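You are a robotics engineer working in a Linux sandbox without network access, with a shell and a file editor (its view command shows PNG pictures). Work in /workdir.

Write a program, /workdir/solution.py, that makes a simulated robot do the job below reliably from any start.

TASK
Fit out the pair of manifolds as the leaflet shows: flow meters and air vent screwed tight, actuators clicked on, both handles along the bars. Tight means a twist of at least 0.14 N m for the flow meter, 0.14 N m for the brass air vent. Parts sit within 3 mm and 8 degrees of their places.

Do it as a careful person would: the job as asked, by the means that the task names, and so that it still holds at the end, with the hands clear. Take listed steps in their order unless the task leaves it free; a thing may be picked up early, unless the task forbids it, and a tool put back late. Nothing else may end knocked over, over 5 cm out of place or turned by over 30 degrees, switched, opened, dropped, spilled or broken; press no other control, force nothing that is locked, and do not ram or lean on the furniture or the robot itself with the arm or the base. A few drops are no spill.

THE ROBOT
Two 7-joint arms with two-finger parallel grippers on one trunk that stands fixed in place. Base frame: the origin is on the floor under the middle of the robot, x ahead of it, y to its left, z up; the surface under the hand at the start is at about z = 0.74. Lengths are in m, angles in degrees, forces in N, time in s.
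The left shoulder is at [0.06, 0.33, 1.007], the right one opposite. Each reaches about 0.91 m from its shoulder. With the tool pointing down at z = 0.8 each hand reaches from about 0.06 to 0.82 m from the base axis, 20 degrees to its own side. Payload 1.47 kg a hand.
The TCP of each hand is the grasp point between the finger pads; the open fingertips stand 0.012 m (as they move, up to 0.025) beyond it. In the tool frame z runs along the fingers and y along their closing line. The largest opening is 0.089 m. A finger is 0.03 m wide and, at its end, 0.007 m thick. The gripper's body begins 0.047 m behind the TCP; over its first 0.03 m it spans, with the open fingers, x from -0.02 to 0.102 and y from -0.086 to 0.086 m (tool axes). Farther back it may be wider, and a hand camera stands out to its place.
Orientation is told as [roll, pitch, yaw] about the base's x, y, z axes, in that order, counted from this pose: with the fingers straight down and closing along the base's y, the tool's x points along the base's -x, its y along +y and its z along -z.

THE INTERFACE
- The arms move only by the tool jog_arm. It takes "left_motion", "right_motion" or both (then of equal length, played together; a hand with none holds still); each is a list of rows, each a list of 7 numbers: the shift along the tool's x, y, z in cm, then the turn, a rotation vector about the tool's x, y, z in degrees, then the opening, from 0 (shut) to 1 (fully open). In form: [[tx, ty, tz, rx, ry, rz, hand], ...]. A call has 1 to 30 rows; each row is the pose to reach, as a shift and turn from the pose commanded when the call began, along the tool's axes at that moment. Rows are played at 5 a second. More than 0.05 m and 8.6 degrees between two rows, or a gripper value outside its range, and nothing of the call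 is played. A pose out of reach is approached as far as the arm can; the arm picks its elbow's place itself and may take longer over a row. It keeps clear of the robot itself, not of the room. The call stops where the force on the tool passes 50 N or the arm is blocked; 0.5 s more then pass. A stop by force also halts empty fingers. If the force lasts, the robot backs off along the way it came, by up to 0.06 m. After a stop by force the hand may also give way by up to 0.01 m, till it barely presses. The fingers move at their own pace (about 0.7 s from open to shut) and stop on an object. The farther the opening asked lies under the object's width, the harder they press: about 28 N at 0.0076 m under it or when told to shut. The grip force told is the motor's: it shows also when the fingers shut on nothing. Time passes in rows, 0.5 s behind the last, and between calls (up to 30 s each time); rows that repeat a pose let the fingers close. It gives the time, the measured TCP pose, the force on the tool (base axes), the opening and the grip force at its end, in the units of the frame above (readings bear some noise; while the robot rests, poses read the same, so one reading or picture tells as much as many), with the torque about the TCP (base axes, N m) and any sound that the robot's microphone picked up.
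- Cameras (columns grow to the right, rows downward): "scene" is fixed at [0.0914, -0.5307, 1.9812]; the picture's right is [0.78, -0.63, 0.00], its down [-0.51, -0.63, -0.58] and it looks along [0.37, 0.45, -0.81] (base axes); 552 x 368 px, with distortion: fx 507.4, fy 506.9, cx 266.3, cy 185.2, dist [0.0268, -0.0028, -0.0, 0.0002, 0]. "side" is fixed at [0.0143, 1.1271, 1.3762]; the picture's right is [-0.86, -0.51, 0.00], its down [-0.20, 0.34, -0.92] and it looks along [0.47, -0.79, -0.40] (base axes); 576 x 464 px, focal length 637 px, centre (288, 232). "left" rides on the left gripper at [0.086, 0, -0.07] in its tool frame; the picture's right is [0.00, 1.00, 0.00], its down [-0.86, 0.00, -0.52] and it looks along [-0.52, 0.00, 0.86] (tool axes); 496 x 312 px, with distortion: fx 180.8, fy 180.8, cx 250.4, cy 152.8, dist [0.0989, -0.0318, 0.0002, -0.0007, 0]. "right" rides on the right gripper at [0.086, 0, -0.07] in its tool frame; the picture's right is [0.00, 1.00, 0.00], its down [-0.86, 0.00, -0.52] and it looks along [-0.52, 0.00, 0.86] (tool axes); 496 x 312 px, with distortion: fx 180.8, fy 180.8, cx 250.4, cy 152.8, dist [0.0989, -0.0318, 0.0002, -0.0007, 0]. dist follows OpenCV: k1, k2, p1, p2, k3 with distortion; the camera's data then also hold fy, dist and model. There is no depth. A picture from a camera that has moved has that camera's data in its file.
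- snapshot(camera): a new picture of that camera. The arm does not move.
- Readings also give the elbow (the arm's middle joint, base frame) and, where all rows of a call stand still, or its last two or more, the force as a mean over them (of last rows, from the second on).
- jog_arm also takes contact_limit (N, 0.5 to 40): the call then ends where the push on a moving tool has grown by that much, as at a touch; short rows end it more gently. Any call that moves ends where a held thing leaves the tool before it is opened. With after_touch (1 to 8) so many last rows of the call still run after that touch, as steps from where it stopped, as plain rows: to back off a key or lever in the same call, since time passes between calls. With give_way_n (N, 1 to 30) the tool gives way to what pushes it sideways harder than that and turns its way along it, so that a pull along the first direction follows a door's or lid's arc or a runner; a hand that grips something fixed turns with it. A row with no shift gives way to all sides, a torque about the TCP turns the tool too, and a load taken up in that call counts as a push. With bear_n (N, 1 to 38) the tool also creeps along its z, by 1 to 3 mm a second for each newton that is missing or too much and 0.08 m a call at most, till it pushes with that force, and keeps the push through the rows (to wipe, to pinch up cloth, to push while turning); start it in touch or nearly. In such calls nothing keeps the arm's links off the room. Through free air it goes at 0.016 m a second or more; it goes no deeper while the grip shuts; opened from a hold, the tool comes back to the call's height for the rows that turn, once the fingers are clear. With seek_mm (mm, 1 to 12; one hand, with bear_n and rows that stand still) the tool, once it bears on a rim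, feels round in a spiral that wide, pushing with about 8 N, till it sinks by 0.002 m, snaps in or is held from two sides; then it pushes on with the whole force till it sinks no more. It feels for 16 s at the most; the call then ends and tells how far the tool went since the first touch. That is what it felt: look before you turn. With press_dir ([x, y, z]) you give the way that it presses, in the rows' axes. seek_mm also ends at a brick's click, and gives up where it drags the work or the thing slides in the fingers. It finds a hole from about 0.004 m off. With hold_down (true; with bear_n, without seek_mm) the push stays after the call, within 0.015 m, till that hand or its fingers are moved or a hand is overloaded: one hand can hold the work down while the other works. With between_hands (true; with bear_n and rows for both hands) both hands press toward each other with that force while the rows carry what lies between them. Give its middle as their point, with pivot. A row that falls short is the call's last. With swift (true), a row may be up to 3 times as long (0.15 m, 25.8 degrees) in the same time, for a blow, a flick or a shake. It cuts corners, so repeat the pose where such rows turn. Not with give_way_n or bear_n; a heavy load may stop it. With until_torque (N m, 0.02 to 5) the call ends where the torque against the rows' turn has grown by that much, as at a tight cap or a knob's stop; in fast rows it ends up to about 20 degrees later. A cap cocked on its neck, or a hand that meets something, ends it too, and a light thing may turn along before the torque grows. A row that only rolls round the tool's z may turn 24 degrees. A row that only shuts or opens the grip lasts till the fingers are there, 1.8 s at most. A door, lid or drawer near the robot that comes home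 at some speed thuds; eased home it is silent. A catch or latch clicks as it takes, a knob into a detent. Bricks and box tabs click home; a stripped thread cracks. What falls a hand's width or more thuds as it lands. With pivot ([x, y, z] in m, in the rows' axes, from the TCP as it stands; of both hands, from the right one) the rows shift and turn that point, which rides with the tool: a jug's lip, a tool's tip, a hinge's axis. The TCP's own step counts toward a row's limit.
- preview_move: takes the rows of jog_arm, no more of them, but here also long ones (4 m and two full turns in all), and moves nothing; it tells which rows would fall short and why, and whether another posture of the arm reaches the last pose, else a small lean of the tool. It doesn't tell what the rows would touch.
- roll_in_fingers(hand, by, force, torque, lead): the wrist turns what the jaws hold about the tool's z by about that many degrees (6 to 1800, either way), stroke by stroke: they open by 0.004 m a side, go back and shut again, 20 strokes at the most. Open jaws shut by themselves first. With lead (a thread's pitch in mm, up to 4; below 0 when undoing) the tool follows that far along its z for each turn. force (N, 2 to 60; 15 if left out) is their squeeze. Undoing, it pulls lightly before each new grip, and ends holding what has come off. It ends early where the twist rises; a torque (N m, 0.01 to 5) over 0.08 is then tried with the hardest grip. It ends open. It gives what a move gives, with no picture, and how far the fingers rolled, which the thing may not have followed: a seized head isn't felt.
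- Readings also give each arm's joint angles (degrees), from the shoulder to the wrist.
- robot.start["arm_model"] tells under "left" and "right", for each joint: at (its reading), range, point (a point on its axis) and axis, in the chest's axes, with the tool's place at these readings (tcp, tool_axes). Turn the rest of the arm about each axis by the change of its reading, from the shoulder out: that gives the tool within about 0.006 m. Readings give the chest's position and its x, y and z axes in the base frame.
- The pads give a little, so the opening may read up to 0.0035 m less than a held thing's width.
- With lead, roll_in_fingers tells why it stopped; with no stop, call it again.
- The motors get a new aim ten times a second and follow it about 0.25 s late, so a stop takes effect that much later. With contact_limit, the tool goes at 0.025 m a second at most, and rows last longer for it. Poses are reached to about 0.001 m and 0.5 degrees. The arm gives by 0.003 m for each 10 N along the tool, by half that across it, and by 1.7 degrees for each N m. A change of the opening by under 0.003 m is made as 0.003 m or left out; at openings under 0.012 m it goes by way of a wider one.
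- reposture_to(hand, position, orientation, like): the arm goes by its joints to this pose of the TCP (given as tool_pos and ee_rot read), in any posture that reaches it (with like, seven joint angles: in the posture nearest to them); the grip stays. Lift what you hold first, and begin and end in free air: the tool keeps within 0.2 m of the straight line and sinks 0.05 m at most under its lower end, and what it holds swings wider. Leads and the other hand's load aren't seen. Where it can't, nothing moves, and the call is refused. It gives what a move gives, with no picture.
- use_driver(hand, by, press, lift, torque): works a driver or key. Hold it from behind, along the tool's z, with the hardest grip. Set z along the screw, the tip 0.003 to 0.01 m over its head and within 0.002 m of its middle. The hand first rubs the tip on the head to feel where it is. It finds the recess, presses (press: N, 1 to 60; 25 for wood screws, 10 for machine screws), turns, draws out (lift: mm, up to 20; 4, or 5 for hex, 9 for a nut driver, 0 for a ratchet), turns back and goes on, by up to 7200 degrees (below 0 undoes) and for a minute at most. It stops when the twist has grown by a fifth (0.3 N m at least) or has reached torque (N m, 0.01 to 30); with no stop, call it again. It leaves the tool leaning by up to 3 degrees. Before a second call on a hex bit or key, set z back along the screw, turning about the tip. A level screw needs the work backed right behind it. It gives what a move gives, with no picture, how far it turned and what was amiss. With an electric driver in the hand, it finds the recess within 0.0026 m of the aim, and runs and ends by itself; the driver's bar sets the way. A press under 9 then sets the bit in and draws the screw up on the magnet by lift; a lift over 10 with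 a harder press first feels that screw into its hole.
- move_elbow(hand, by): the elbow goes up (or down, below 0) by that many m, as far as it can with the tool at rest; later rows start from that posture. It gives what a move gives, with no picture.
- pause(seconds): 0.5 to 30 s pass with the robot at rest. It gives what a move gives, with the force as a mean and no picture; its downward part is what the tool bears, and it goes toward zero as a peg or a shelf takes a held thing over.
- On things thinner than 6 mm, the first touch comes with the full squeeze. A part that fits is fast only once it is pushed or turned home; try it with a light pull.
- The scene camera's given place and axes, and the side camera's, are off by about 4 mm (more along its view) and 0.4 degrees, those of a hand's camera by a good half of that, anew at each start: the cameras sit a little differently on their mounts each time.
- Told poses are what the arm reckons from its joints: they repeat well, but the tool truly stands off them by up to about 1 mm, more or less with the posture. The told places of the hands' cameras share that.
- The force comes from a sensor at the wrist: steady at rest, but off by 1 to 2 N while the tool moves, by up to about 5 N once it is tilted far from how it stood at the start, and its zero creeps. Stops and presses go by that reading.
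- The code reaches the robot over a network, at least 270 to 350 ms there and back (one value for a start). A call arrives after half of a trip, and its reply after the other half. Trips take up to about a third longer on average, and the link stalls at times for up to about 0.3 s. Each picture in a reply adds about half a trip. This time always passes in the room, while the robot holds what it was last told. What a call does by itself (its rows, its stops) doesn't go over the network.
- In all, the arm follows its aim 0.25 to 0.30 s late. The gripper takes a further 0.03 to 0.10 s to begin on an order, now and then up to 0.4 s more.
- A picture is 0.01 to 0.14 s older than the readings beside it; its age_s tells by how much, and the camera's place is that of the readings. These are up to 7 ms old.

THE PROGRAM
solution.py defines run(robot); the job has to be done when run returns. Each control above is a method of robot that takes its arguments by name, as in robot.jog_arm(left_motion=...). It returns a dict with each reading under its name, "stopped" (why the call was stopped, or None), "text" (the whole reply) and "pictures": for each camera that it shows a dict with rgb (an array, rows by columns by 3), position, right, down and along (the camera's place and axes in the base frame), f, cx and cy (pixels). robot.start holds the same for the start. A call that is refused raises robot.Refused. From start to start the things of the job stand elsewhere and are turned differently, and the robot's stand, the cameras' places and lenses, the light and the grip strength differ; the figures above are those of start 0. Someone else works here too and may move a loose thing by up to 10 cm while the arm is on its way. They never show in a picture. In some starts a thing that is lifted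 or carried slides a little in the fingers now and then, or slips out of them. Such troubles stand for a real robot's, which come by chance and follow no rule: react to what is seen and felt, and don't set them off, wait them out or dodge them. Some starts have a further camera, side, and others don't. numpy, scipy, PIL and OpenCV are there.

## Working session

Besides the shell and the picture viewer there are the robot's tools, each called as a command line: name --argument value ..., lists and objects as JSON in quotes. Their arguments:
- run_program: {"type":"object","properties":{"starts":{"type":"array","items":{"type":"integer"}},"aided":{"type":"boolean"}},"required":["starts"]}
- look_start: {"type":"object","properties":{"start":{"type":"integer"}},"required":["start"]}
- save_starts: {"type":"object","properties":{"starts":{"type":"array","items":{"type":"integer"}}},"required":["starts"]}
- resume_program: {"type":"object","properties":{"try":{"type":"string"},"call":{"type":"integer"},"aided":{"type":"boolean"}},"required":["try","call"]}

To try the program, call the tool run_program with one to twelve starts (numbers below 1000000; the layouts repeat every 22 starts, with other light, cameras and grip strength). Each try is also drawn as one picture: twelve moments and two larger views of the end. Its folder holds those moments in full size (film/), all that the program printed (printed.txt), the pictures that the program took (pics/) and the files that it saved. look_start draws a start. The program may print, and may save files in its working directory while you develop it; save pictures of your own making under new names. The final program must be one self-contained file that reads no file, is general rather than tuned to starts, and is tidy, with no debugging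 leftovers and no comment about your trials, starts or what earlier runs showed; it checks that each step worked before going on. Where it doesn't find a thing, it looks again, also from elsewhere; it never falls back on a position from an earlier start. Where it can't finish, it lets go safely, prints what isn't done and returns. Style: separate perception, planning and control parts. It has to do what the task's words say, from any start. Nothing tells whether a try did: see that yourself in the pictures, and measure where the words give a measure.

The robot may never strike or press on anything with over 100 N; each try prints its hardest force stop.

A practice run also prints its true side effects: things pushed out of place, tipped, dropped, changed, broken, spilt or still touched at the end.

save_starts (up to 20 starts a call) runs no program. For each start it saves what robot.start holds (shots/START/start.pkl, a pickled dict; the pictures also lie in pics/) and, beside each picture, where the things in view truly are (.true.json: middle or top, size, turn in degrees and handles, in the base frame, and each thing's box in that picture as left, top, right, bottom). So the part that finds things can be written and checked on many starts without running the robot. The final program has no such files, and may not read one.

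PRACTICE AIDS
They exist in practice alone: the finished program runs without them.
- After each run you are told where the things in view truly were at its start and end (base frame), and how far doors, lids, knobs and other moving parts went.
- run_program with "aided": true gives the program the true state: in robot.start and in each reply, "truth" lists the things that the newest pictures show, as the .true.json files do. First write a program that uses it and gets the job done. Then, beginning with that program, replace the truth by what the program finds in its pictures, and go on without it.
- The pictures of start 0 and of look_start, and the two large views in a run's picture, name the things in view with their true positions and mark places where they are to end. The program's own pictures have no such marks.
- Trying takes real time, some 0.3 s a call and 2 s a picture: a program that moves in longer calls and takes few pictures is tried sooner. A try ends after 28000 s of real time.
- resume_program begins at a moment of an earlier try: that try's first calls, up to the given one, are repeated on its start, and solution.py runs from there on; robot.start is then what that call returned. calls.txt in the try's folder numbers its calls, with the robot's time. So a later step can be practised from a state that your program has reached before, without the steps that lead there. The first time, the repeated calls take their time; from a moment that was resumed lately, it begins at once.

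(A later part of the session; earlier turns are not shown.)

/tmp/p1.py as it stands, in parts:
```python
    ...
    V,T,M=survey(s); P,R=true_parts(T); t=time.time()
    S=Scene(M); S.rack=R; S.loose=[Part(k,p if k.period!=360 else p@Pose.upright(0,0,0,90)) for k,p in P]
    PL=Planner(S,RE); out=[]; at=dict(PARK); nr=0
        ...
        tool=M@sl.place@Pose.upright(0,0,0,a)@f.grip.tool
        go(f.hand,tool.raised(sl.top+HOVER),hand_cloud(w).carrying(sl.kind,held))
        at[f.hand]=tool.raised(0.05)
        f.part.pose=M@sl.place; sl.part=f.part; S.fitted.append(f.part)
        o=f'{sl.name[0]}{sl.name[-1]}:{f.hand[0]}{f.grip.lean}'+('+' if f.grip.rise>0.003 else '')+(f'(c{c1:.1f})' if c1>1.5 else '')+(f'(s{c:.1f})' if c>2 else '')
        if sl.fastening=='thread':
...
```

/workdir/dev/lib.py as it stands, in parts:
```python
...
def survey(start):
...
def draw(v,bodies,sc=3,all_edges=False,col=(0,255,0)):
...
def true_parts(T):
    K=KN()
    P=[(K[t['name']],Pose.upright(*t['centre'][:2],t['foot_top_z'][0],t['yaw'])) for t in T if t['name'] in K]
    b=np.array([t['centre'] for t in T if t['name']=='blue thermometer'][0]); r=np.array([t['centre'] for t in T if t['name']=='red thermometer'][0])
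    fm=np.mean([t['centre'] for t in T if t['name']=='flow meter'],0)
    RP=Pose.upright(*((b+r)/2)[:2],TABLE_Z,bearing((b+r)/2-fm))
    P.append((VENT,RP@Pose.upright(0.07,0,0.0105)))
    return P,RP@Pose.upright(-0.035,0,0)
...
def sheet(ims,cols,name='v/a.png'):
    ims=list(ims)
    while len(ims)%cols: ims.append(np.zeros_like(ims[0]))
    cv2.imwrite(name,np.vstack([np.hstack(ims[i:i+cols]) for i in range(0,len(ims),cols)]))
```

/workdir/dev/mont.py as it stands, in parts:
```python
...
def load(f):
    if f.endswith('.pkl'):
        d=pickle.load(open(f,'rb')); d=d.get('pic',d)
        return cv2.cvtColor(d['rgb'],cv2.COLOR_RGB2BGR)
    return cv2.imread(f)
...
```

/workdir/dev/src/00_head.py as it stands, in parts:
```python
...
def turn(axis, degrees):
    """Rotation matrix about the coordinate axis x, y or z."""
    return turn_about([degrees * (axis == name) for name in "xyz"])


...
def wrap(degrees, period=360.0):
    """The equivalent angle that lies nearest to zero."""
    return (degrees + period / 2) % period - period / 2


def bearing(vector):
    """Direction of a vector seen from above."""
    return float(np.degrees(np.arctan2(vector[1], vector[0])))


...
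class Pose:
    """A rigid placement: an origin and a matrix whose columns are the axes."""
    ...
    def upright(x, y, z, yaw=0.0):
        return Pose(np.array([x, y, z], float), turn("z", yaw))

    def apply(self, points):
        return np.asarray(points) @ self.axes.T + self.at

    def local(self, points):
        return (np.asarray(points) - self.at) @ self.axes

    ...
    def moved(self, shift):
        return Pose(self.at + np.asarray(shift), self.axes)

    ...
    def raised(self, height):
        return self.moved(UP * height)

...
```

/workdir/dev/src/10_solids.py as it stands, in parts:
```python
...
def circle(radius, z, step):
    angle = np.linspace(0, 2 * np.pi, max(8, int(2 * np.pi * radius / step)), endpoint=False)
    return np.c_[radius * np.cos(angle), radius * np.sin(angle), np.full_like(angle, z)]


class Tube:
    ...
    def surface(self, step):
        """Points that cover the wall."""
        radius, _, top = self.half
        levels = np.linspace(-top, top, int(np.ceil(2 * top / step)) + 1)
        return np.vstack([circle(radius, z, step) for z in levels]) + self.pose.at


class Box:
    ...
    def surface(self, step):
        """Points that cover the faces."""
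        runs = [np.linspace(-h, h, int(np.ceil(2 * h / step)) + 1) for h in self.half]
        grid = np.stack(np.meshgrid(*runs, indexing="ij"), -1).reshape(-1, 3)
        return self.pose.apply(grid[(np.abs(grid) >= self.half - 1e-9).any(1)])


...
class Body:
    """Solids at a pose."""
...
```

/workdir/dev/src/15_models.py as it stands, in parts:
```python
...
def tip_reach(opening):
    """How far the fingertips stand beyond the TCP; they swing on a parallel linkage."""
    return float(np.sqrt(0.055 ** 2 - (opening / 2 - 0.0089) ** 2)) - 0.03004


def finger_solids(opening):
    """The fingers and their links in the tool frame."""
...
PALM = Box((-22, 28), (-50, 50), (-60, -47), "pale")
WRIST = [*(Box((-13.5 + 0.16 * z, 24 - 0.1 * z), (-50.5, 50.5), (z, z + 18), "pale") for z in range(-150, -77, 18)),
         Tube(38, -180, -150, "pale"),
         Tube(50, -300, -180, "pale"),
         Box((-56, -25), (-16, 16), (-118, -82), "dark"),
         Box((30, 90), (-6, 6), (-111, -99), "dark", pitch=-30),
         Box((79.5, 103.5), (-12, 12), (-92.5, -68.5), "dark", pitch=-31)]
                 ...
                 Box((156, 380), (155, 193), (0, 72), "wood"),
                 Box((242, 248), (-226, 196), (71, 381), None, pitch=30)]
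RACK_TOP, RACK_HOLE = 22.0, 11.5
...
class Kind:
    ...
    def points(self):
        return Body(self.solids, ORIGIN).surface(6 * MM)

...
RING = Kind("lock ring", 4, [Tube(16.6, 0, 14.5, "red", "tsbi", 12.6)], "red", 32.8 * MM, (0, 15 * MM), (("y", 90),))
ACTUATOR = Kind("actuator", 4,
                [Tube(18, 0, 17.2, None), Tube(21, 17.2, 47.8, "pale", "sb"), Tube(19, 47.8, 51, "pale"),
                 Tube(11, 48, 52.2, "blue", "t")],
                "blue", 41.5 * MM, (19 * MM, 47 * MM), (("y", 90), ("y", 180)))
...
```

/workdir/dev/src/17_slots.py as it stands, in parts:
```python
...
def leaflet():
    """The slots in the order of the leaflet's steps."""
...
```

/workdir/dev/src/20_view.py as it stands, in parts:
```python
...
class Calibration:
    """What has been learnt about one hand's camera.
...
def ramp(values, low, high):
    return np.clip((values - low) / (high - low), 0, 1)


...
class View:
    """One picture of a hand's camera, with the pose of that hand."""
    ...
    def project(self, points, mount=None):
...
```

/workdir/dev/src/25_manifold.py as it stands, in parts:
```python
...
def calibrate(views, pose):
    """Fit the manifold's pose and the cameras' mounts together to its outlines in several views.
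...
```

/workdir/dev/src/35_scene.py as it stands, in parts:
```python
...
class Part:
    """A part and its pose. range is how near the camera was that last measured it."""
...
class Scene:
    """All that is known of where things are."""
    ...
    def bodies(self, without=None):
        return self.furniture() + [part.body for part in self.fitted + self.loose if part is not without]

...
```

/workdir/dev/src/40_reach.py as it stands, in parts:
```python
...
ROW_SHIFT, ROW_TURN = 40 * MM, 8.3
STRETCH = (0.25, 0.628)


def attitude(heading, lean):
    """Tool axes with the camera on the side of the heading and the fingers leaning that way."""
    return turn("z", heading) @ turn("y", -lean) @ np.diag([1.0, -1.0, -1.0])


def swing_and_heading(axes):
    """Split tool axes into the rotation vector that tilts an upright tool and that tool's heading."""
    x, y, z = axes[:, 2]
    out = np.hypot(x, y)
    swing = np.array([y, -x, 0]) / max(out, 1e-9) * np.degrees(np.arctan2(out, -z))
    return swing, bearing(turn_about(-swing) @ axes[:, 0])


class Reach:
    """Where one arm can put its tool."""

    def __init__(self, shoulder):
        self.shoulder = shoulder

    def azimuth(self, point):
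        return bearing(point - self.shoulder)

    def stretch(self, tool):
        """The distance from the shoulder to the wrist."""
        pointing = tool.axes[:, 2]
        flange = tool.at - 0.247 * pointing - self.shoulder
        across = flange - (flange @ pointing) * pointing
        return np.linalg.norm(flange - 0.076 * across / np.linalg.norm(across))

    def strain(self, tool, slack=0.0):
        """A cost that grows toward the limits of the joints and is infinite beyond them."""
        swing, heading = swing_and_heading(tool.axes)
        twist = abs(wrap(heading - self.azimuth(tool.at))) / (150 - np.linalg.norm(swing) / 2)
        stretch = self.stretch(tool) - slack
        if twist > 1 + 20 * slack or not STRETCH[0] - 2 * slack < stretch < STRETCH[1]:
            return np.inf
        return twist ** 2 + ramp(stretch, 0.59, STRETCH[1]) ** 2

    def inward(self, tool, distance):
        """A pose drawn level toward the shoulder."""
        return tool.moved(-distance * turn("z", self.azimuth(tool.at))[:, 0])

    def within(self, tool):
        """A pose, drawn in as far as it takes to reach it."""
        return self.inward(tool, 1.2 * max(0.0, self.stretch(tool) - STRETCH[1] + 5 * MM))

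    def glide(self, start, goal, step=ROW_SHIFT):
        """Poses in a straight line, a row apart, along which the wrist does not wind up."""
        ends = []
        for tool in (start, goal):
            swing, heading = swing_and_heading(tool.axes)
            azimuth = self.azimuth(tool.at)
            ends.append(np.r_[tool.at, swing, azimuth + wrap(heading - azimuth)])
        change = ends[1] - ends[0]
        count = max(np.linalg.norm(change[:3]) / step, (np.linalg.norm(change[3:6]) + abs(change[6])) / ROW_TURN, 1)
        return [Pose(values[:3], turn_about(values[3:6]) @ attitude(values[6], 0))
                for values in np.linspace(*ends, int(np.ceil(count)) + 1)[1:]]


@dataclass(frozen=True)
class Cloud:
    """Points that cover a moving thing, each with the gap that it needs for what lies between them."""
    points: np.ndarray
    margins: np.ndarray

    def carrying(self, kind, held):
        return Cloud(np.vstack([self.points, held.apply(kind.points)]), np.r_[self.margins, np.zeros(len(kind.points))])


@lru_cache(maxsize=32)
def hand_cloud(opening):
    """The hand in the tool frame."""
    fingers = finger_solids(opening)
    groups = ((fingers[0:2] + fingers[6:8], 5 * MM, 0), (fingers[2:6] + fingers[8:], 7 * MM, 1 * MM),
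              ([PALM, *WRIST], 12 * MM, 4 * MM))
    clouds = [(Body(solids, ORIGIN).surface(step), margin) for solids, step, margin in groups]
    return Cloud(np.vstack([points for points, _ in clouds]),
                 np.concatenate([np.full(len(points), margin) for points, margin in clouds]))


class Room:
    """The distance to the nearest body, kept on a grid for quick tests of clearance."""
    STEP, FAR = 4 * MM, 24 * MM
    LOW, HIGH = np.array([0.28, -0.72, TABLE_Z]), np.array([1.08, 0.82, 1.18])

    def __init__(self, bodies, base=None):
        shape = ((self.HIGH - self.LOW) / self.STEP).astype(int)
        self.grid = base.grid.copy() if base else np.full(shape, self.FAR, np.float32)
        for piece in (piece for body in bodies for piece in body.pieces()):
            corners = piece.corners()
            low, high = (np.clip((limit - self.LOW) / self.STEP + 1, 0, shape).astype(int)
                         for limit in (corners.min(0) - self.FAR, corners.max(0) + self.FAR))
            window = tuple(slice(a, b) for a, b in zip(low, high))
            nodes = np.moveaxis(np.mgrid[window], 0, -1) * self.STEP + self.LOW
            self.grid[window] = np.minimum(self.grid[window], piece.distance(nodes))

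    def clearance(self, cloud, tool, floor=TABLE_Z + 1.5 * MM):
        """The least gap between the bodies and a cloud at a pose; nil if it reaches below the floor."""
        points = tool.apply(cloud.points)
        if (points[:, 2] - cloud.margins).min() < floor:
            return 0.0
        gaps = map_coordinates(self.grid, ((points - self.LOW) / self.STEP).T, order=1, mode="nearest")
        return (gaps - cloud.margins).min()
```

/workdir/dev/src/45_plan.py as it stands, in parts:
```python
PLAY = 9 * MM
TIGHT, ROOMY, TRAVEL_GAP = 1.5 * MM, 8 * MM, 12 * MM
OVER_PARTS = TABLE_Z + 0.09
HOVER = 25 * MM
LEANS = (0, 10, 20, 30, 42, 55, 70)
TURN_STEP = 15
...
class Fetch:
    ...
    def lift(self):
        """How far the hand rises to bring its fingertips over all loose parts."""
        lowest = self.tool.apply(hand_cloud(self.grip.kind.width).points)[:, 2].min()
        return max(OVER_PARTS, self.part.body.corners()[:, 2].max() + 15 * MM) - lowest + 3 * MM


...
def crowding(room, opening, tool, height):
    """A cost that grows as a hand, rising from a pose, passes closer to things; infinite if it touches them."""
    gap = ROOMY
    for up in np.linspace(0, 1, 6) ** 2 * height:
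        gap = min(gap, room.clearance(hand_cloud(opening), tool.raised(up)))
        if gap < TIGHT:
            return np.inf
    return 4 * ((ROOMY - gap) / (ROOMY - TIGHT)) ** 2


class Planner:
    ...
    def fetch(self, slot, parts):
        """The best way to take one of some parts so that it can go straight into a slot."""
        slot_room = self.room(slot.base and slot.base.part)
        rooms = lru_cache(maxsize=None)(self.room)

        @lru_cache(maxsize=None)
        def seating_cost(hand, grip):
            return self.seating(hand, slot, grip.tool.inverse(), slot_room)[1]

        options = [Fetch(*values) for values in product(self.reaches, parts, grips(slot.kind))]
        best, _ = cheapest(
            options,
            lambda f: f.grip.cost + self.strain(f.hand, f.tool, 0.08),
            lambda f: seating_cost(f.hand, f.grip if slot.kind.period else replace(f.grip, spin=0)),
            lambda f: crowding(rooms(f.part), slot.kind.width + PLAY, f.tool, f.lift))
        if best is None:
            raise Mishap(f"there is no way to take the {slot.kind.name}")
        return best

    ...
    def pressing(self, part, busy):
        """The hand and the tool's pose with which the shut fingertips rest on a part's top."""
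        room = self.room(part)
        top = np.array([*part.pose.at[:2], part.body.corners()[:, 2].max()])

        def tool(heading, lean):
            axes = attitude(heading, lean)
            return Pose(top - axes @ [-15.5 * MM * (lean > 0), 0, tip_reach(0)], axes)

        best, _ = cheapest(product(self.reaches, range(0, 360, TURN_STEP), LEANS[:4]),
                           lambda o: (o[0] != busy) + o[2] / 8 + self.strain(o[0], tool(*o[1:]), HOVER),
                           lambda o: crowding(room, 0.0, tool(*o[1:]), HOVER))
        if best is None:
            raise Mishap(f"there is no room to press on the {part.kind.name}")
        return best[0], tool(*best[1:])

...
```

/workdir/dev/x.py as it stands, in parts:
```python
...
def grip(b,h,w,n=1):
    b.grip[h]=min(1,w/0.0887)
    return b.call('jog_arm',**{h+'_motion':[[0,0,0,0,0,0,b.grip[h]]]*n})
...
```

View /workdir/v/a.png

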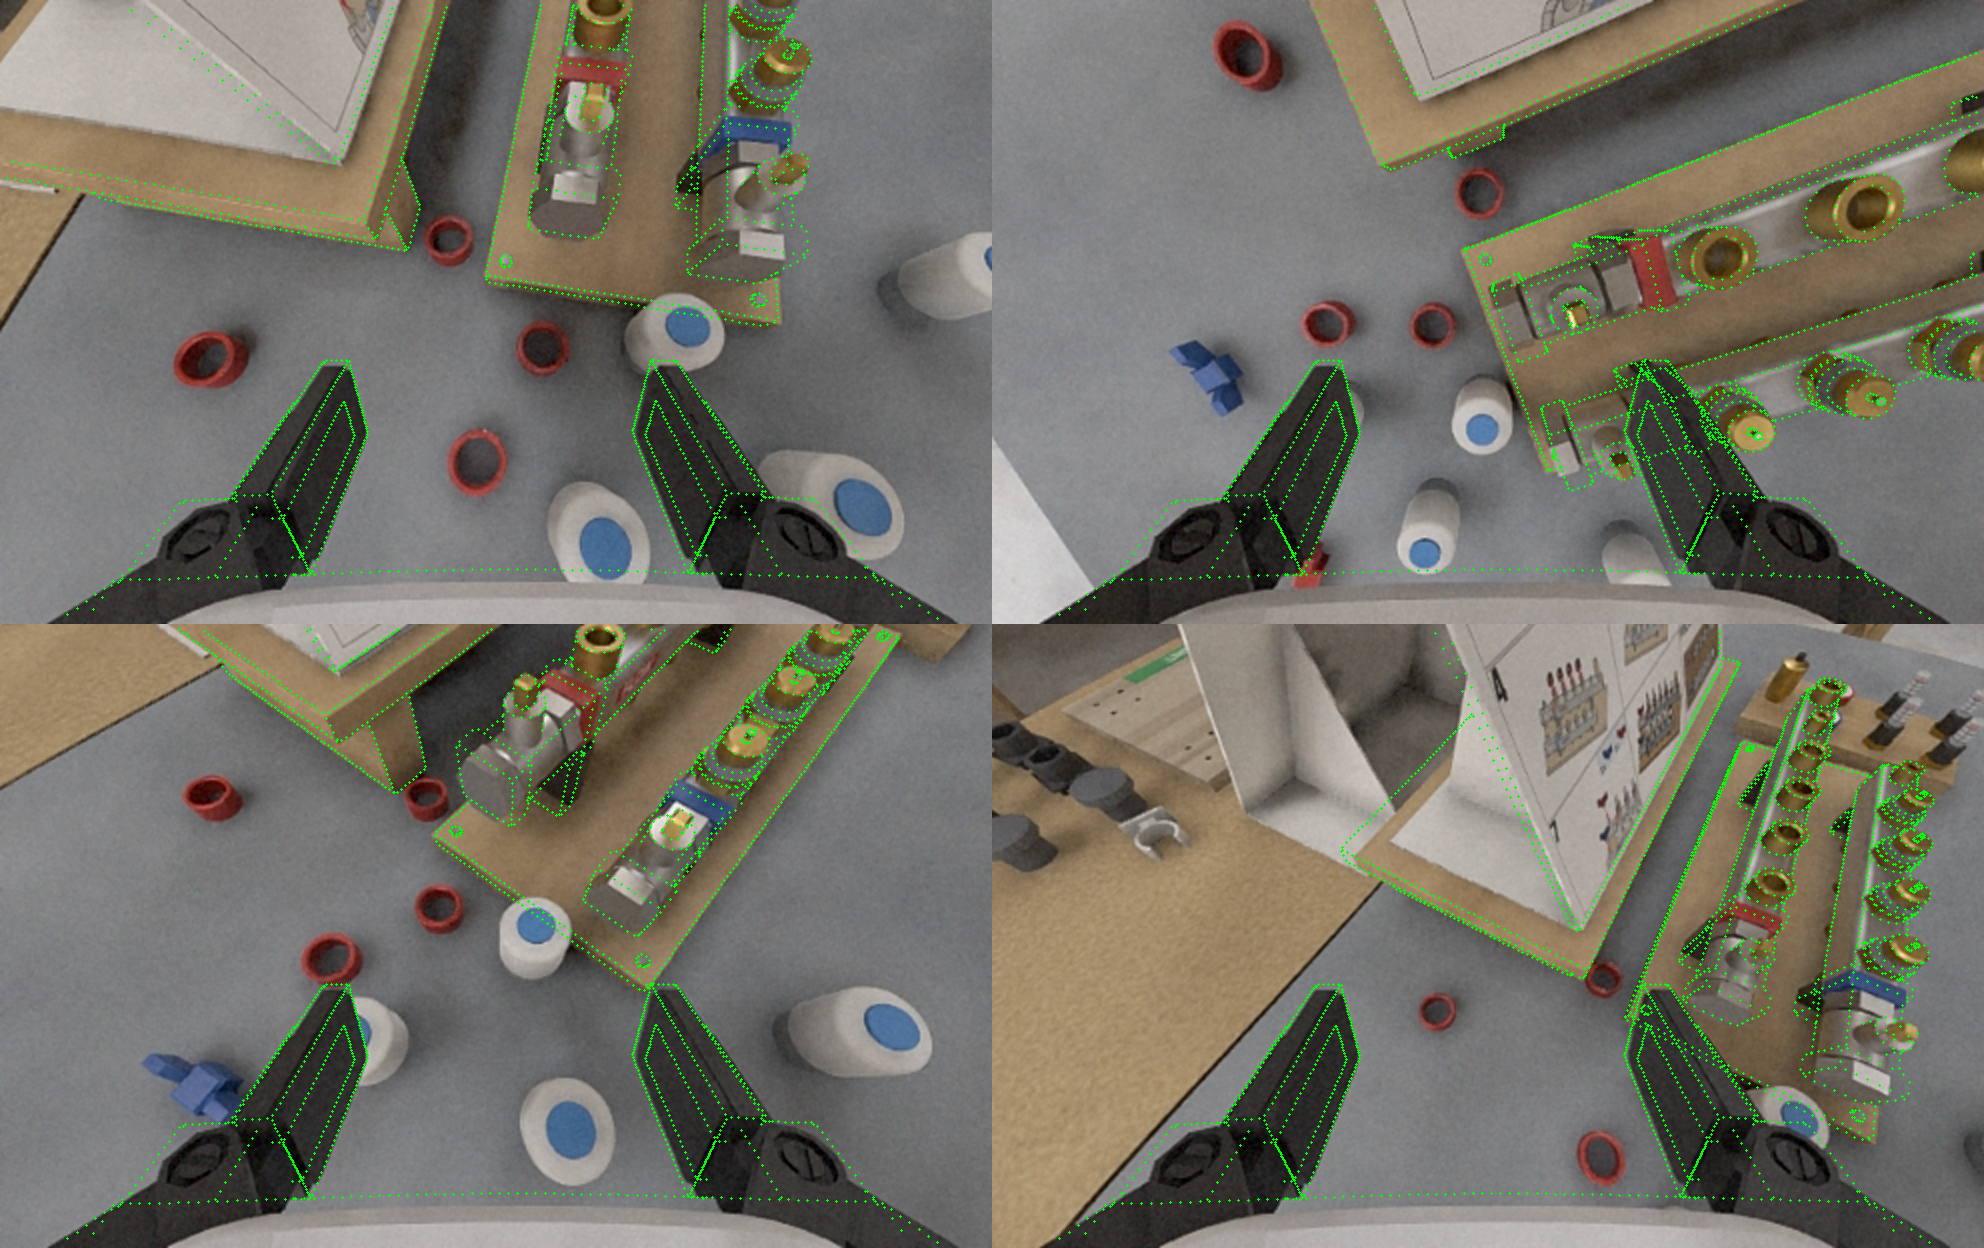

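```bash
cd /workdir; cat > /tmp/p8.py <<'E'
exec(open('/workdir/dev/lib.py').read())
C=Calibration(); V=[View(pickle.load(open(f'/workdir/runs/015_start0/v{k}.pkl','rb'))['pic'],OPEN,C) for k in range(4)]
M,q=calibrate(V,Pose.upright(0.6548,0.0252,0.74,0))
ims=[]
for v in (V[0],V[3]):
    im=draw(v,[],4)
    for pitch,col in ((25,(255,0,0)),(28,(0,255,0)),(31,(0,0,255))):
        P=np.array([[164+h*np.tan(np.radians(pitch)),196,90+h] for h in range(0,260,10)])*MM
        for q in (v.project(M.apply(P))+0.5)*4-0.5: cv2.circle(im,(int(q[0]),int(q[1])),2,col,-1)
    ims.append(im[:700,:900] if v is V[0] else im[:700,600:1500])
sheet(ims,2)
E
OMP_NUM_THREADS=1 python /tmp/p8.py
```

```text
(no output)
```

View /workdir/v/a.png

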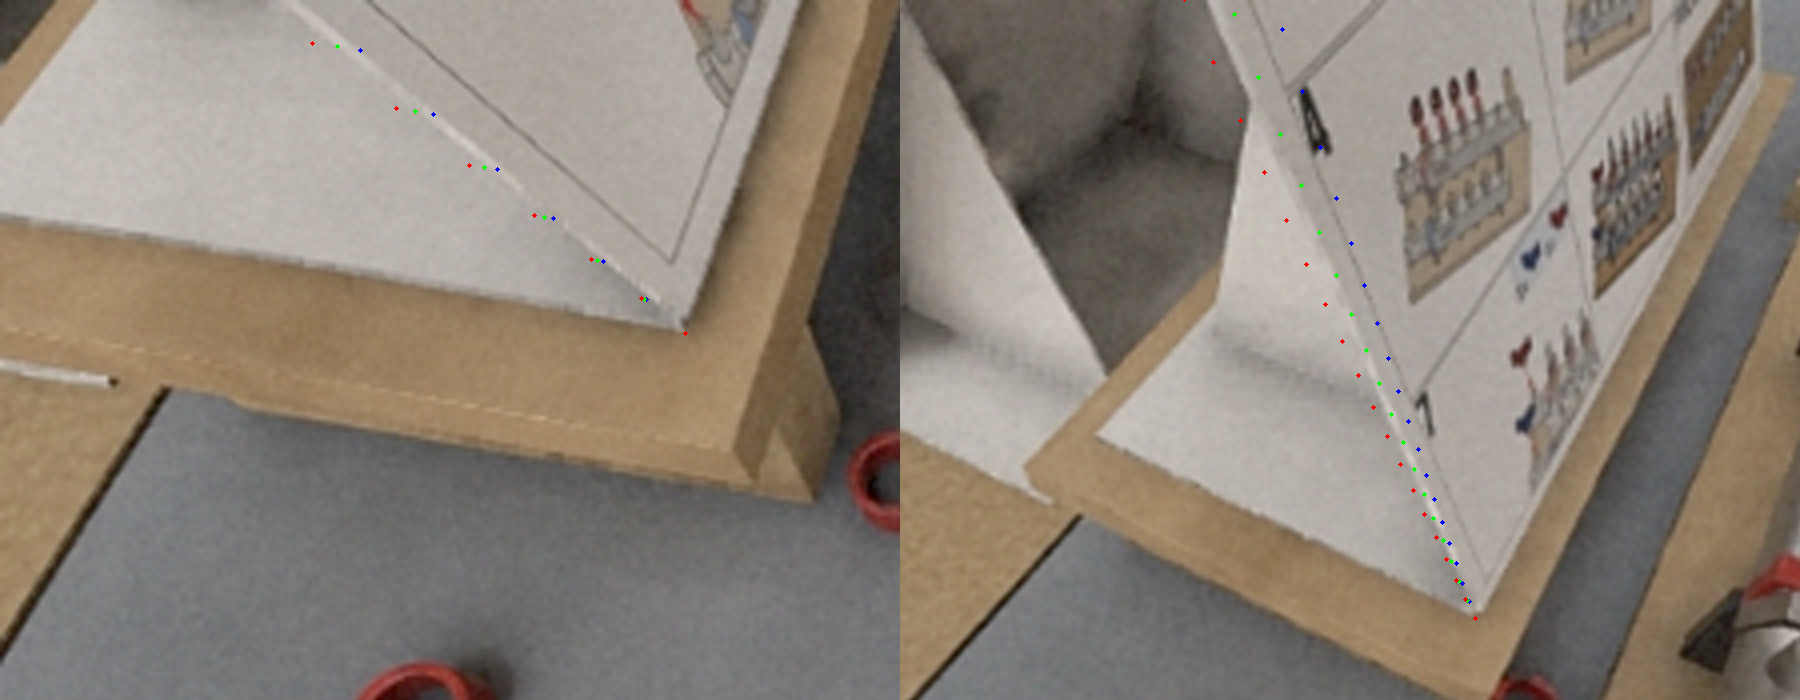

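```bash
cd /workdir; sed -i 's/Box((242, 248), (-226, 196), (71, 381), None, pitch=30)/Box((235.7, 241.7), (-226, 196), (73, 379), None, pitch=28)/' dev/src/15_models.py
cat > /tmp/p9.py <<'E'
exec(open('/workdir/dev/lib.py').read())
RE=Reach(np.array([0.06,0.33,1.007]))
def gtool(kind,lean,spin,rise,shift):
    axes=attitude(spin,lean); l=np.radians(abs(lean)); sg=1 if lean>=0 else -1
    inset=np.interp(abs(lean),(0,25),(15.5,8))*np.cos(l)-7*np.sin(l)
    corner=turn('z',spin)@[-(sg*inset+shift)*MM,0,kind.band[0]+rise*MM]
    return Pose(corner-axes@[-sg*15.5*MM,0,tip_reach(kind.width)],axes)
def diag(s,kind,rises,early):
    V,T,M=survey(s); P,R=true_parts(T)
    S=Scene(M); L=leaflet(); sl=[x for x in L if x.kind is kind][-1]
    if not early:
        for x in L[:L.index(sl)]: x.part=Part(x.kind,M@x.place); S.fitted.append(x.part)
    later={x.kind for x in L[L.index(sl)+1:]}-{sl.kind}
    S.loose=[Part(k,p) for k,p in P if k in later]
    at=min((p for k,p in P if k is sl.kind),key=lambda p:np.linalg.norm(M.local(p.at)[:2]*1000-[125,170])).at
    room=Room(S.bodies()); w=kind.width+0.008
    pts=Body([*finger_solids(w),PALM,*WRIST],ORIGIN).surface(0.006); cl=Cloud(pts,np.zeros(len(pts)))
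    res=[]
    for lean in (-40,-30,-25,-20,-15,-10,-5,0,5,10,15,20,25,30,35,40,50,60,70,80):
      for sp in range(-180,180,10):
        best=(-1,)
        for rise,shift in product(rises,(-8,0,8)):
            t=Pose(at)@gtool(kind,lean,sp,rise,shift)
            if RE.stretch(t)>0.628: continue
            c=room.clearance(cl,t)
            if c>best[0]: best=(c,rise,shift,t)
        if best[0]>0.001:
            t=best[3]
            vert=min(room.clearance(cl,t.raised(u)) for u in (0,0.01,0.02,0.04,0.07))
            al=min(room.clearance(cl,t.moved(-t.axes[:,2]*u)) for u in (0,0.01,0.02,0.04,0.07))
            res.append((round(best[0]*1000),sp,lean,best[1],best[2],'v%d'%(vert*1000),'a%d'%(al*1000)))
    res.sort(reverse=True)
    print(s,kind.name,np.round(M.local(at)[:2]*1000),len(res),*['%d:h%d l%d r%g s%d %s %s |'%r for r in res[:9]],flush=True)
for s in eval(sys.argv[1]): diag(s,RING,(2.5,7),False)
for s in eval(sys.argv[2]): diag(s,ACTUATOR,(12,20),False)
E
export OMP_NUM_THREADS=1; python /tmp/p9.py "[22,27,35,36]" "[28,31]" & python /tmp/p9.py "[40,43]" "[23,29,34,39]"; wait
```

```text
22 lock ring [125. 184.] 8 3:h170 l-5 r7 s-8 v3 a3 | 3:h-180 l-5 r7 s-8 v3 a3 | 2:h-170 l-10 r7 s-8 v2 a2 | 2:h-180 l-10 r7 s-8 v2 a2 | 1:h170 l-10 r7 s-8 v1 a1 | 1:h-60 l60 r7 s8 v-3 a0 | 1:h-70 l60 r7 s8 v-5 a1 | 1:h-70 l50 r7 s8 v-6 a1 |
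40 lock ring [126. 179.] 5 3:h170 l-5 r7 s-8 v3 a3 | 3:h-180 l-5 r7 s-8 v3 a3 | 2:h-170 l-10 r7 s-8 v2 a2 | 2:h-180 l-10 r7 s-8 v1 a1 | 1:h170 l-10 r7 s-8 v1 a1 |
27 lock ring [119. 139.] 2 4:h-180 l-5 r7 s0 v4 a4 | 2:h-180 l0 r2.5 s-8 v1 a1 |
43 lock ring [120. 216.] 53 7:h0 l15 r7 s0 v4 a6 | 7:h-80 l60 r7 s8 v-1 a6 | 7:h-80 l50 r7 s8 v-1 a6 | 7:h-180 l-5 r7 s0 v7 a7 | 7:h-180 l-10 r7 s0 v6 a7 | 7:h-180 l-15 r7 s8 v-2 a6 | 6:h170 l-5 r7 s0 v5 a5 | 6:h100 l-40 r7 s-8 v-2 a6 | 6:h10 l10 r7 s8 v5 a5 |
23 actuator [119. 178.] 55 17:h-180 l-5 r20 s-8 v16 a16 | 14:h170 l-5 r20 s-8 v11 a14 | 14:h-170 l-5 r20 s-8 v11 a14 | 13:h-180 l-10 r20 s-8 v13 a13 | 12:h-170 l-10 r20 s-8 v9 a12 | 12:h-180 l-15 r20 s0 v5 a11 | 10:h170 l-10 r20 s-8 v9 a10 | 10:h-160 l-10 r20 s-8 v5 a9 | 10:h-160 l-15 r20 s-8 v3 a9 |
35 lock ring [122. 171.] 5 6:h-180 l-5 r7 s-8 v5 a5 | 2:h170 l-5 r7 s-8 v2 a2 | 2:h-170 l-5 r7 s-8 v1 a1 | 1:h-180 l0 r7 s-8 v1 a1 | 1:h-180 l-10 r7 s-8 v1 a1 |
36 lock ring [128. 205.] 23 5:h170 l-5 r7 s-8 v5 a5 | 5:h-60 l60 r7 s0 v-7 a4 | 5:h-60 l50 r7 s0 v-6 a5 | 4:h170 l-15 r7 s0 v-1 a3 | 4:h110 l-30 r7 s-8 v-6 a2 | 4:h110 l-40 r7 s-8 v-7 a3 | 4:h-70 l70 r7 s8 v-6 a3 | 4:h-70 l60 r7 s0 v-7 a4 | 4:h-70 l50 r7 s8 v-6 a3 |
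29 actuator [120. 207.] 91 17:h-180 l-5 r20 s-8 v16 a16 | 14:h-170 l-5 r20 s-8 v11 a14 | 14:h-170 l-10 r20 s-8 v9 a14 | 13:h-180 l-10 r20 s-8 v13 a13 | 12:h10 l15 r20 s8 v8 a12 | 12:h-180 l-15 r20 s0 v5 a11 | 11:h170 l-5 r20 s-8 v11 a11 | 11:h10 l20 r20 s8 v7 a11 | 11:h10 l10 r20 s8 v9 a10 |
28 actuator [122. 147.] 21 11:h-170 l-10 r20 s-8 v7 a11 | 10:h-180 l-10 r20 s0 v5 a9 | 6:h170 l-10 r12 s0 v0 a5 | 6:h160 l-10 r20 s-8 v2 a5 | 5:h170 l-15 r20 s0 v-1 a4 | 5:h10 l15 r20 s8 v4 a4 | 5:h-170 l-15 r20 s0 v-1 a4 | 4:h-10 l15 r20 s8 v3 a3 | 4:h-180 l-15 r12 s8 v-4 a4 |
34 actuator [125. 201.] 81 15:h-180 l-5 r12 s-8 v11 a14 | 14:h-180 l-10 r20 s-8 v9 a14 | 13:h0 l20 r20 s8 v6 a13 | 13:h-180 l0 r20 s-8 v13 a13 | 13:h-180 l-15 r20 s-8 v7 a12 | 11:h170 l-5 r12 s-8 v7 a10 | 10:h170 l-10 r20 s-8 v5 a10 | 10:h-170 l-10 r12 s-8 v4 a10 | 9:h170 l0 r12 s-8 v9 a9 |
31 actuator [118. 160.] 44 14:h-170 l-5 r20 s-8 v13 a13 | 14:h-180 l-10 r20 s0 v9 a13 | 13:h170 l-5 r20 s-8 v12 a12 | 13:h-180 l-5 r20 s-8 v12 a12 | 11:h170 l-10 r20 s-8 v11 a11 | 11:h-170 l-10 r20 s-8 v10 a10 | 10:h-160 l-5 r20 s-8 v8 a10 | 9:h170 l-15 r20 s0 v2 a8 | 9:h160 l-5 r20 s-8 v8 a7 |
39 actuator [118. 174.] 55 16:h-180 l-5 r20 s-8 v16 a16 | 15:h-170 l-5 r20 s-8 v13 a14 | 14:h170 l-5 r20 s-8 v12 a13 | 13:h-180 l-10 r12 s0 v8 a13 | 13:h-180 l-15 r20 s0 v6 a12 | 12:h-170 l-10 r20 s-8 v11 a12 | 11:h-160 l-10 r20 s-8 v6 a10 | 10:h170 l-10 r20 s-8 v9 a9 | 10:h-160 l-5 r20 s-8 v8 a10 |
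```

```bash
cd /workdir; python - <<'E'
p='dev/src/40_reach.py'; s=open(p).read()
a=s.index('class Reach:'); b=s.index('    def inward(')
s=s[:a]+'''class Reach:
    """Where one arm can put its tool. side is 1 for the left arm and -1 for the right one."""

    def __init__(self, shoulder):
        self.shoulder, self.side = shoulder, np.sign(shoulder[1])

    def azimuth(self, point):
        return bearing(point - self.shoulder)

    def twist(self, point, heading):
        """How far the wrist is wound. It goes farther toward the other arm, where the elbow swings out to help."""
        return wrap(heading - self.azimuth(point) + self.side * TWIST_BIAS) - self.side * TWIST_BIAS

    def stretch(self, tool):
        """The distance from the shoulder to the wrist."""
        pointing = tool.axes[:, 2]
        flange = tool.at - 0.247 * pointing - self.shoulder
        across = flange - (flange @ pointing) * pointing
        return np.linalg.norm(flange - 0.076 * across / np.linalg.norm(across))

    def strain(self, tool, slack=0.0):
        """A cost that grows toward the limits of the joints and is infinite beyond them."""
        stretch = self.stretch(tool) - slack
        if not STRETCH[0] < stretch < STRETCH[1]:
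            return np.inf
        swing, heading = swing_and_heading(tool.axes)
        twist = self.twist(tool.at, heading)
        if abs(twist + self.side * TWIST_BIAS) > TWIST_RANGE - np.linalg.norm(swing) / 2 + slack / MM:
            return np.inf
        return (twist / 150) ** 2 + ramp(stretch, 0.59, STRETCH[1]) ** 2

'''+s[b:]
s=s.replace('''STRETCH = (0.25, 0.628)
''','''STRETCH = (0.25, 0.628)
TWIST_RANGE, TWIST_BIAS = 169, 19
''')
s=s.replace('''            azimuth = self.azimuth(tool.at)
            ends.append(np.r_[tool.at, swing, azimuth + wrap(heading - azimuth)])''','''            ends.append(np.r_[tool.at, swing, self.azimuth(tool.at) + self.twist(tool.at, heading)])''')
a=s.index('@dataclass(frozen=True)\nclass Cloud'); b=s.index('class Room:')
s=s[:a]+'''@lru_cache(maxsize=32)
def hand_cloud(opening):
    """Points that cover the hand, in the tool frame."""
    return np.vstack([Body([solid], ORIGIN).surface(6 * MM if solid.colour == "dark" else 9 * MM)
                      for solid in (*finger_solids(opening), PALM, *WRIST)])


'''+s[b:]
s=s.replace('''        points = tool.apply(cloud.points)
        if (points[:, 2] - cloud.margins).min() < floor:
            return 0.0
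        gaps = map_coordinates(self.grid, ((points - self.LOW) / self.STEP).T, order=1, mode="nearest")
        return (gaps - cloud.margins).min()''','''        points = tool.apply(cloud)
        if points[:, 2].min() < floor:
            return 0.0
        return map_coordinates(self.grid, ((points - self.LOW) / self.STEP).T, order=1, mode="nearest").min()''')
open(p,'w').write(s)
p='dev/src/45_plan.py'; s=open(p).read()
a=s.index('@dataclass(frozen=True)\nclass Grip'); b=s.index('@dataclass(frozen=True)\nclass Fetch')
s=s[:a]+'''@dataclass(frozen=True)
class Grip:
    """A way to take a part.

    lean and spin are the tool's lean and heading in the part's frame, rise is
    how far up its band the pads begin and shift how far ahead they stand.
    """
    kind: Kind
    lean: float
    shift: float
    rise: float
    spin: float

    @cached_property
    def tool(self):
        """The tool's pose in the part's frame."""
        axes, lean, way = attitude(self.spin, self.lean), np.radians(abs(self.lean)), np.copysign(1, self.lean)
        inset = (np.interp(abs(self.lean), (0, 25), (15.5, 8)) * np.cos(lean) - 7 * np.sin(lean)) * MM
        corner = turn("z", self.spin) @ [self.shift - way * inset, 0, self.kind.band[0] + self.rise]
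        return Pose(corner - axes @ [-way * 15.5 * MM, 0, tip_reach(self.kind.width)], axes)

    @property
    def cost(self):
        return abs(self.lean) / 20 + (self.lean < 0) / 2 + (self.rise + abs(self.shift)) / (8 * MM)


@lru_cache(maxsize=None)
def grips(kind):
    stances = [*product(LEANS, [0]), *product((-10, -7.5, -5, -2.5, 0), (0, 4 * MM, 8 * MM))]
    rises = [rise for rise in np.array([2.5, 7, 13, 20]) * MM if rise < np.ptp(kind.band) - 7 * MM]
    spins = range(0, 360, 180 if kind.period == 180 else TURN_STEP)
    return [Grip(kind, *stance, *more) for stance in stances for more in product(rises, spins)]


'''+s[b:]
s=s.replace("LEANS = (0, 10, 20, 30, 42, 55, 70)","LEANS = (10, 20, 30, 42, 55, 70)").replace("LEANS[:4]","(0, 10, 20, 30)")
s=s.replace("hand_cloud(self.grip.kind.width).points","hand_cloud(self.grip.kind.width)")
s=s.replace('''            lambda f: f.grip.cost + self.strain(f.hand, f.tool, 0.08),
''','''            lambda f: f.grip.cost,
            lambda f: self.strain(f.hand, f.tool, 0.08),
''')
s=s.replace("TIGHT, ROOMY, TRAVEL_GAP = 1.5 * MM, 8 * MM, 12 * MM","TIGHT, ROOMY, TRAVEL_GAP = 2 * MM, 10 * MM, 15 * MM")
s=s.replace("return 4 * ((ROOMY","return 5 * ((ROOMY")
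open(p,'w').write(s)
s=open('/tmp/p1.py').read()
s=s.replace("hand_cloud(w).carrying(sl.kind,held)","np.vstack([hand_cloud(w),held.apply(sl.kind.points)])")
s=s.replace("else p@Pose.upright(0,0,0,90))","else p@Pose.upright(0,0,0,90)) if k.period else Part(k,Pose(p.at,M.axes))")
s=s.replace("('+' if f.grip.rise>0.003 else '')+(f'(c{c1:.1f})' if c1>1.5 else '')","(f'+{f.grip.rise*1000:.0f}' if f.grip.rise>0.003 else '')+(f's{f.grip.shift*1000:.0f}' if f.grip.shift else '')+(f'(gap{10-8*(c1/5)**.5:.1f})' if c1>1.2 else '')")
open('/tmp/p1.py','w').write(s)
E
export OMP_NUM_THREADS=1; python /tmp/p1.py "range(22,44,2)" > /tmp/o1 & python /tmp/p1.py "range(23,44,2)" > /tmp/o2; wait; sort /tmp/o1 /tmp/o2
```

```text
22 7s 4 f1:l20/l10x105 f2:r30/l20x105 f3:r20/r30x105 f4:r10/r20x105 at:r10/r0x105 l4:l30 l3:l20 l2:l55 l1:l-10+7s8(gap2.2) a4:r0/r0 a3:l0/l0 a2:l0/l0 a1:l0/l0 br:r0 rr:r0 be:l0+7 re:l0+7
23 7s 4 f1:r30/l10x105 f2:r30/l20x105 f3:r20/r30x105 f4:r10/r20x105 at:r20/r0x105 l4:l30 l3:l20+7 l2:l55 FAIL lock ring 1 a4:r0/r0 a3:l0/l0 a2:l0/l0 a1:l-10/l0 br:r0 rr:r10 be:l0+7 re:l0+7
24 6s 4 f1:l30/l10x105 f2:r30/l20x105 f3:r20/r30x105 f4:r10/r20x105 at:r10/r0x105 l4:l30 l3:l20 l2:l70+7(gap2.8) FAIL lock ring 1 a4:l0/l0 a3:l0/l0 a2:l0/l0 a1:l0/l0 br:r0 rr:r0 be:l10+7 re:l0+7
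25 6s 4 f1:l20/l10x105 f2:r30/l20x105 f3:r20/r30x105 f4:r10/r20x105 at:r10/r0x105 l4:l30 l3:l20 l2:l20 FAIL lock ring 1 a4:l0/l0 a3:l0/l0 a2:l0/l0 a1:l0/l0 br:r0 rr:r0 be:l0+7 re:l0+7
26 7s 4 f1:l20/l10x105 f2:r30/l20x105 f3:r20/r30x105 f4:r10/r20x105 at:r0/r0x105 l4:l30 l3:l20 l2:l30+7 l1:l70+7 a4:l0/l0 a3:l0/l0 a2:l0/l0 a1:l0/l0 br:r0 rr:r10 be:l10+7 re:l0+7
27 7s 4 f1:l20/l0x105 f2:r20/l0x105 f3:r10/r20x105 f4:r10/r10x105 at:r10/r0x105 l4:l10 l3:l10 l2:l0 l1:l-5+7s4 a4:l0/l0 a3:l0/l0 a2:l0/l0 a1:l0/l0 br:r0 rr:r0 be:l30+7 re:l0+7
28 8s 4 f1:r30/l10x105 f2:r30/l20x105 f3:r20/r30x105 f4:r10/r20x105 at:r0/r0x105 l4:l30 l3:l20 l2:l10 l1:l42 a4:l0/l0 a3:l0/l0 a2:l0/l0 a1:l-10(gap5.1)/l0 br:r0 rr:r10 be:l0+7 re:l0+7
29 7s 4 f1:r30/l10x105 f2:r30/l20x105 f3:r20/r30x105 f4:r10/r20x105 at:r20/r0x105 l4:l30 l3:l20 l2:l30+7 l1:l55(gap4.5) a4:r0/r0 a3:l0/l0 a2:l0/l0 a1:l-7.5/l0 br:r10 rr:r10 be:l30+7 re:l0+7
30 7s 4 f1:l30/l10x105 f2:r30/l20x105 f3:r20/r30x105 f4:r10/r20x105 at:r0/r10x105 l4:l30 l3:l20 l2:l10 l1:l42 a4:l0/l0 a3:l0/l0 a2:l0/l0 a1:l-7.5s8/l0 br:r0 rr:r10 be:l0+7 re:l0+7
31 7s 4 f1:r30/l10x105 f2:r30/l20x105 f3:r20/r30x105 f4:r10/r20x105 at:r10/r0x105 l4:l30 l3:l20 l2:l42 l1:l70+7 a4:l0/l0 a3:l0/l0 a2:l0/l0 a1:l-10/l0 br:r0 rr:r10 be:l30+7 re:l0+7
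32 6s 4 f1:r30/l10x105 f2:r30/l20x105 f3:r20/r30x105 f4:r10/r20x105 at:r20/r0x105 l4:l30 l3:l20 l2:l10 l1:l30 a4:l0/l0 a3:l0/l0 a2:l0/l0 a1:l0/l0 br:r0 rr:r10 be:l30+7 re:l0+7
33 6s 4 f1:l20/l10x105 f2:l20/l20x105 f3:r20/r30x105 f4:r10/r20x105 at:r0/r0x105 l4:l30 l3:l20 l2:l30+7 l1:l70+7 a4:l0/l0 a3:l0/l0 a2:l0/l0 a1:l0/l0 br:r0 rr:r10 be:l10+7 re:l0+7
34 7s 4 f1:r20/l0x105 f2:r10/r10x105 f3:r0/r0x105 f4:r0/r0x105 at:r0/r0x105 l4:l20 l3:l20 l2:l10 l1:l55 a4:l0/l0 a3:l0/l0 a2:l0/l0 a1:l-5s4/l0 br:r0 rr:r0 be:l0+7 re:l0+7
35 7s 4 f1:l0/l0x105 f2:l10/l0x105 f3:l10/l0x105 f4:r20/l0x105 at:r0/r10x105 l4:l0 l3:l0 l2:l30 l1:l-5+7s8(gap5.5) a4:l0/l0 a3:l0/l0 a2:l0/l0 a1:l0/l0 br:r0 rr:r10 be:l10+7 re:l0+7
36 7s 4 f1:l10/l0x105 f2:l20/l10x105 f3:l20/l10x105 f4:r20/r30x90 at:r10/r20x105 l4:l20 l3:l10 l2:l55 l1:l-5+7s8(gap2.3) a4:l0/l0 a3:l0/l0 a2:l0/l0 a1:l0/l0 br:r0 rr:r10 be:l10+7 re:l0+7
37 7s 4 f1:l30/l10x105 f2:r30/l20x105 f3:r20/r30x105 f4:r10/r20x105 at:r10/r0x105 l4:l30 l3:l30 l2:l42 l1:l-5+7s8(gap5.2) a4:r0/r0 a3:l0/l0 a2:l0/l0 a1:l0/l0 br:r0 rr:r10 be:l0+7 re:l0+7
38 7s 4 f1:r30/l10x105 f2:r30/l20x105 f3:r20/r30x105 f4:r10/r20x105 at:r42/r0x105 l4:l30 l3:l20 l2:l10 l1:l10 a4:l0/l0 a3:l0/l0 a2:l0/l0 a1:l-10s4/l0 br:r55 rr:r30(s2.4) be:l0+7 re:l0+7
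39 7s 4 f1:r30/l10x105 f2:r30/l20x105 f3:r20/r30x105 f4:r10/r20x105 at:r10/r0x105 l4:l30 l3:l20 l2:l10 l1:l10 a4:l0/l0 a3:l0/l0 a2:l0/l0 a1:l-10/l0 br:r0 rr:r10 be:l0+7 re:l0+7
40 8s 4 f1:r20/l0x105 f2:r10/r10x105 f3:r0/r0x105 f4:r0/r0x105 at:r0/r0x105 l4:l20 l3:l20 l2:l70+7(gap5.5) l1:l-5+7s8(gap3.2) a4:r0/r0 a3:l0/l0 a2:l0/l0 a1:l0/l0 br:r0 rr:r0 be:l0+7 re:l0+7
41 6s 4 f1:l10/l10x105 f2:l20/l20x105 f3:r20/r30x105 f4:r10/r20x105 at:r0/r0x105 l4:l30 l3:l20 l2:l10 l1:l55 a4:l0/l0 a3:l0/l0 a2:l0/l0 a1:l0/l0 br:r0 rr:r10 be:l42+7 re:l0+7
42 7s 4 f1:l10/l10x105 f2:l20/l20x105 f3:r20/r30x105 f4:r10/r20x105 at:r0/r0x105 l4:l30 l3:l30+7 l2:l42 FAIL lock ring 1 a4:l0/l0 a3:l0/l0 a2:l0/l0 a1:l0/l0 br:r0 rr:r10 be:l0+7 re:l0+7
43 7s 4 f1:l30/l10x105 f2:r30/l20x105 f3:r20/r30x105 f4:r10/r20x105 at:r0/r0x105 l4:l30 l3:l42 l2:l10 l1:l55+7(gap3.4) a4:l0/l0 a3:l0/l0 a2:l0/l0 a1:l0/l0 br:r0 rr:r10 be:l20+7 re:l0+7
```

```bash
cd /workdir; sed -i 's/np.linalg.norm(M.local(p.at)\[:2\]\*1000-\[125,170\])/np.linalg.norm(M.local(p.at)[:2]*1000-[260,230])/; s/for lean in (-40.*80):/for lean in (30,35,40,45,50,55,60,65,70,75,80):/; s/range(-180,180,10)/range(-90,30,5)/' /tmp/p9.py; export OMP_NUM_THREADS=1; python /tmp/p9.py "[23,24,25,33]" "[]" & python /tmp/p9.py "[42,43,29,31]" "[]"; wait
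```

```text
Traceback (most recent call last):
  File "/tmp/p9.py", line 34, in <module>
    for s in eval(sys.argv[1]): diag(s,RING,(2.5,7),False)
                                ~~~~^^^^^^^^^^^^^^^^^^^^^^
  File "/tmp/p9.py", line 17, in diag
    pts=Body([*finger_solids(w),PALM,*WRIST],ORIGIN).surface(0.006); cl=Cloud(pts,np.zeros(len(pts)))
                                                                        ^^^^^
NameError: name 'Cloud' is not defined
Traceback (most recent call last):
  File "/tmp/p9.py", line 34, in <module>
    for s in eval(sys.argv[1]): diag(s,RING,(2.5,7),False)
                                ~~~~^^^^^^^^^^^^^^^^^^^^^^
  File "/tmp/p9.py", line 17, in diag
    pts=Body([*finger_solids(w),PALM,*WRIST],ORIGIN).surface(0.006); cl=Cloud(pts,np.zeros(len(pts)))
                                                                        ^^^^^
NameError: name 'Cloud' is not defined
```

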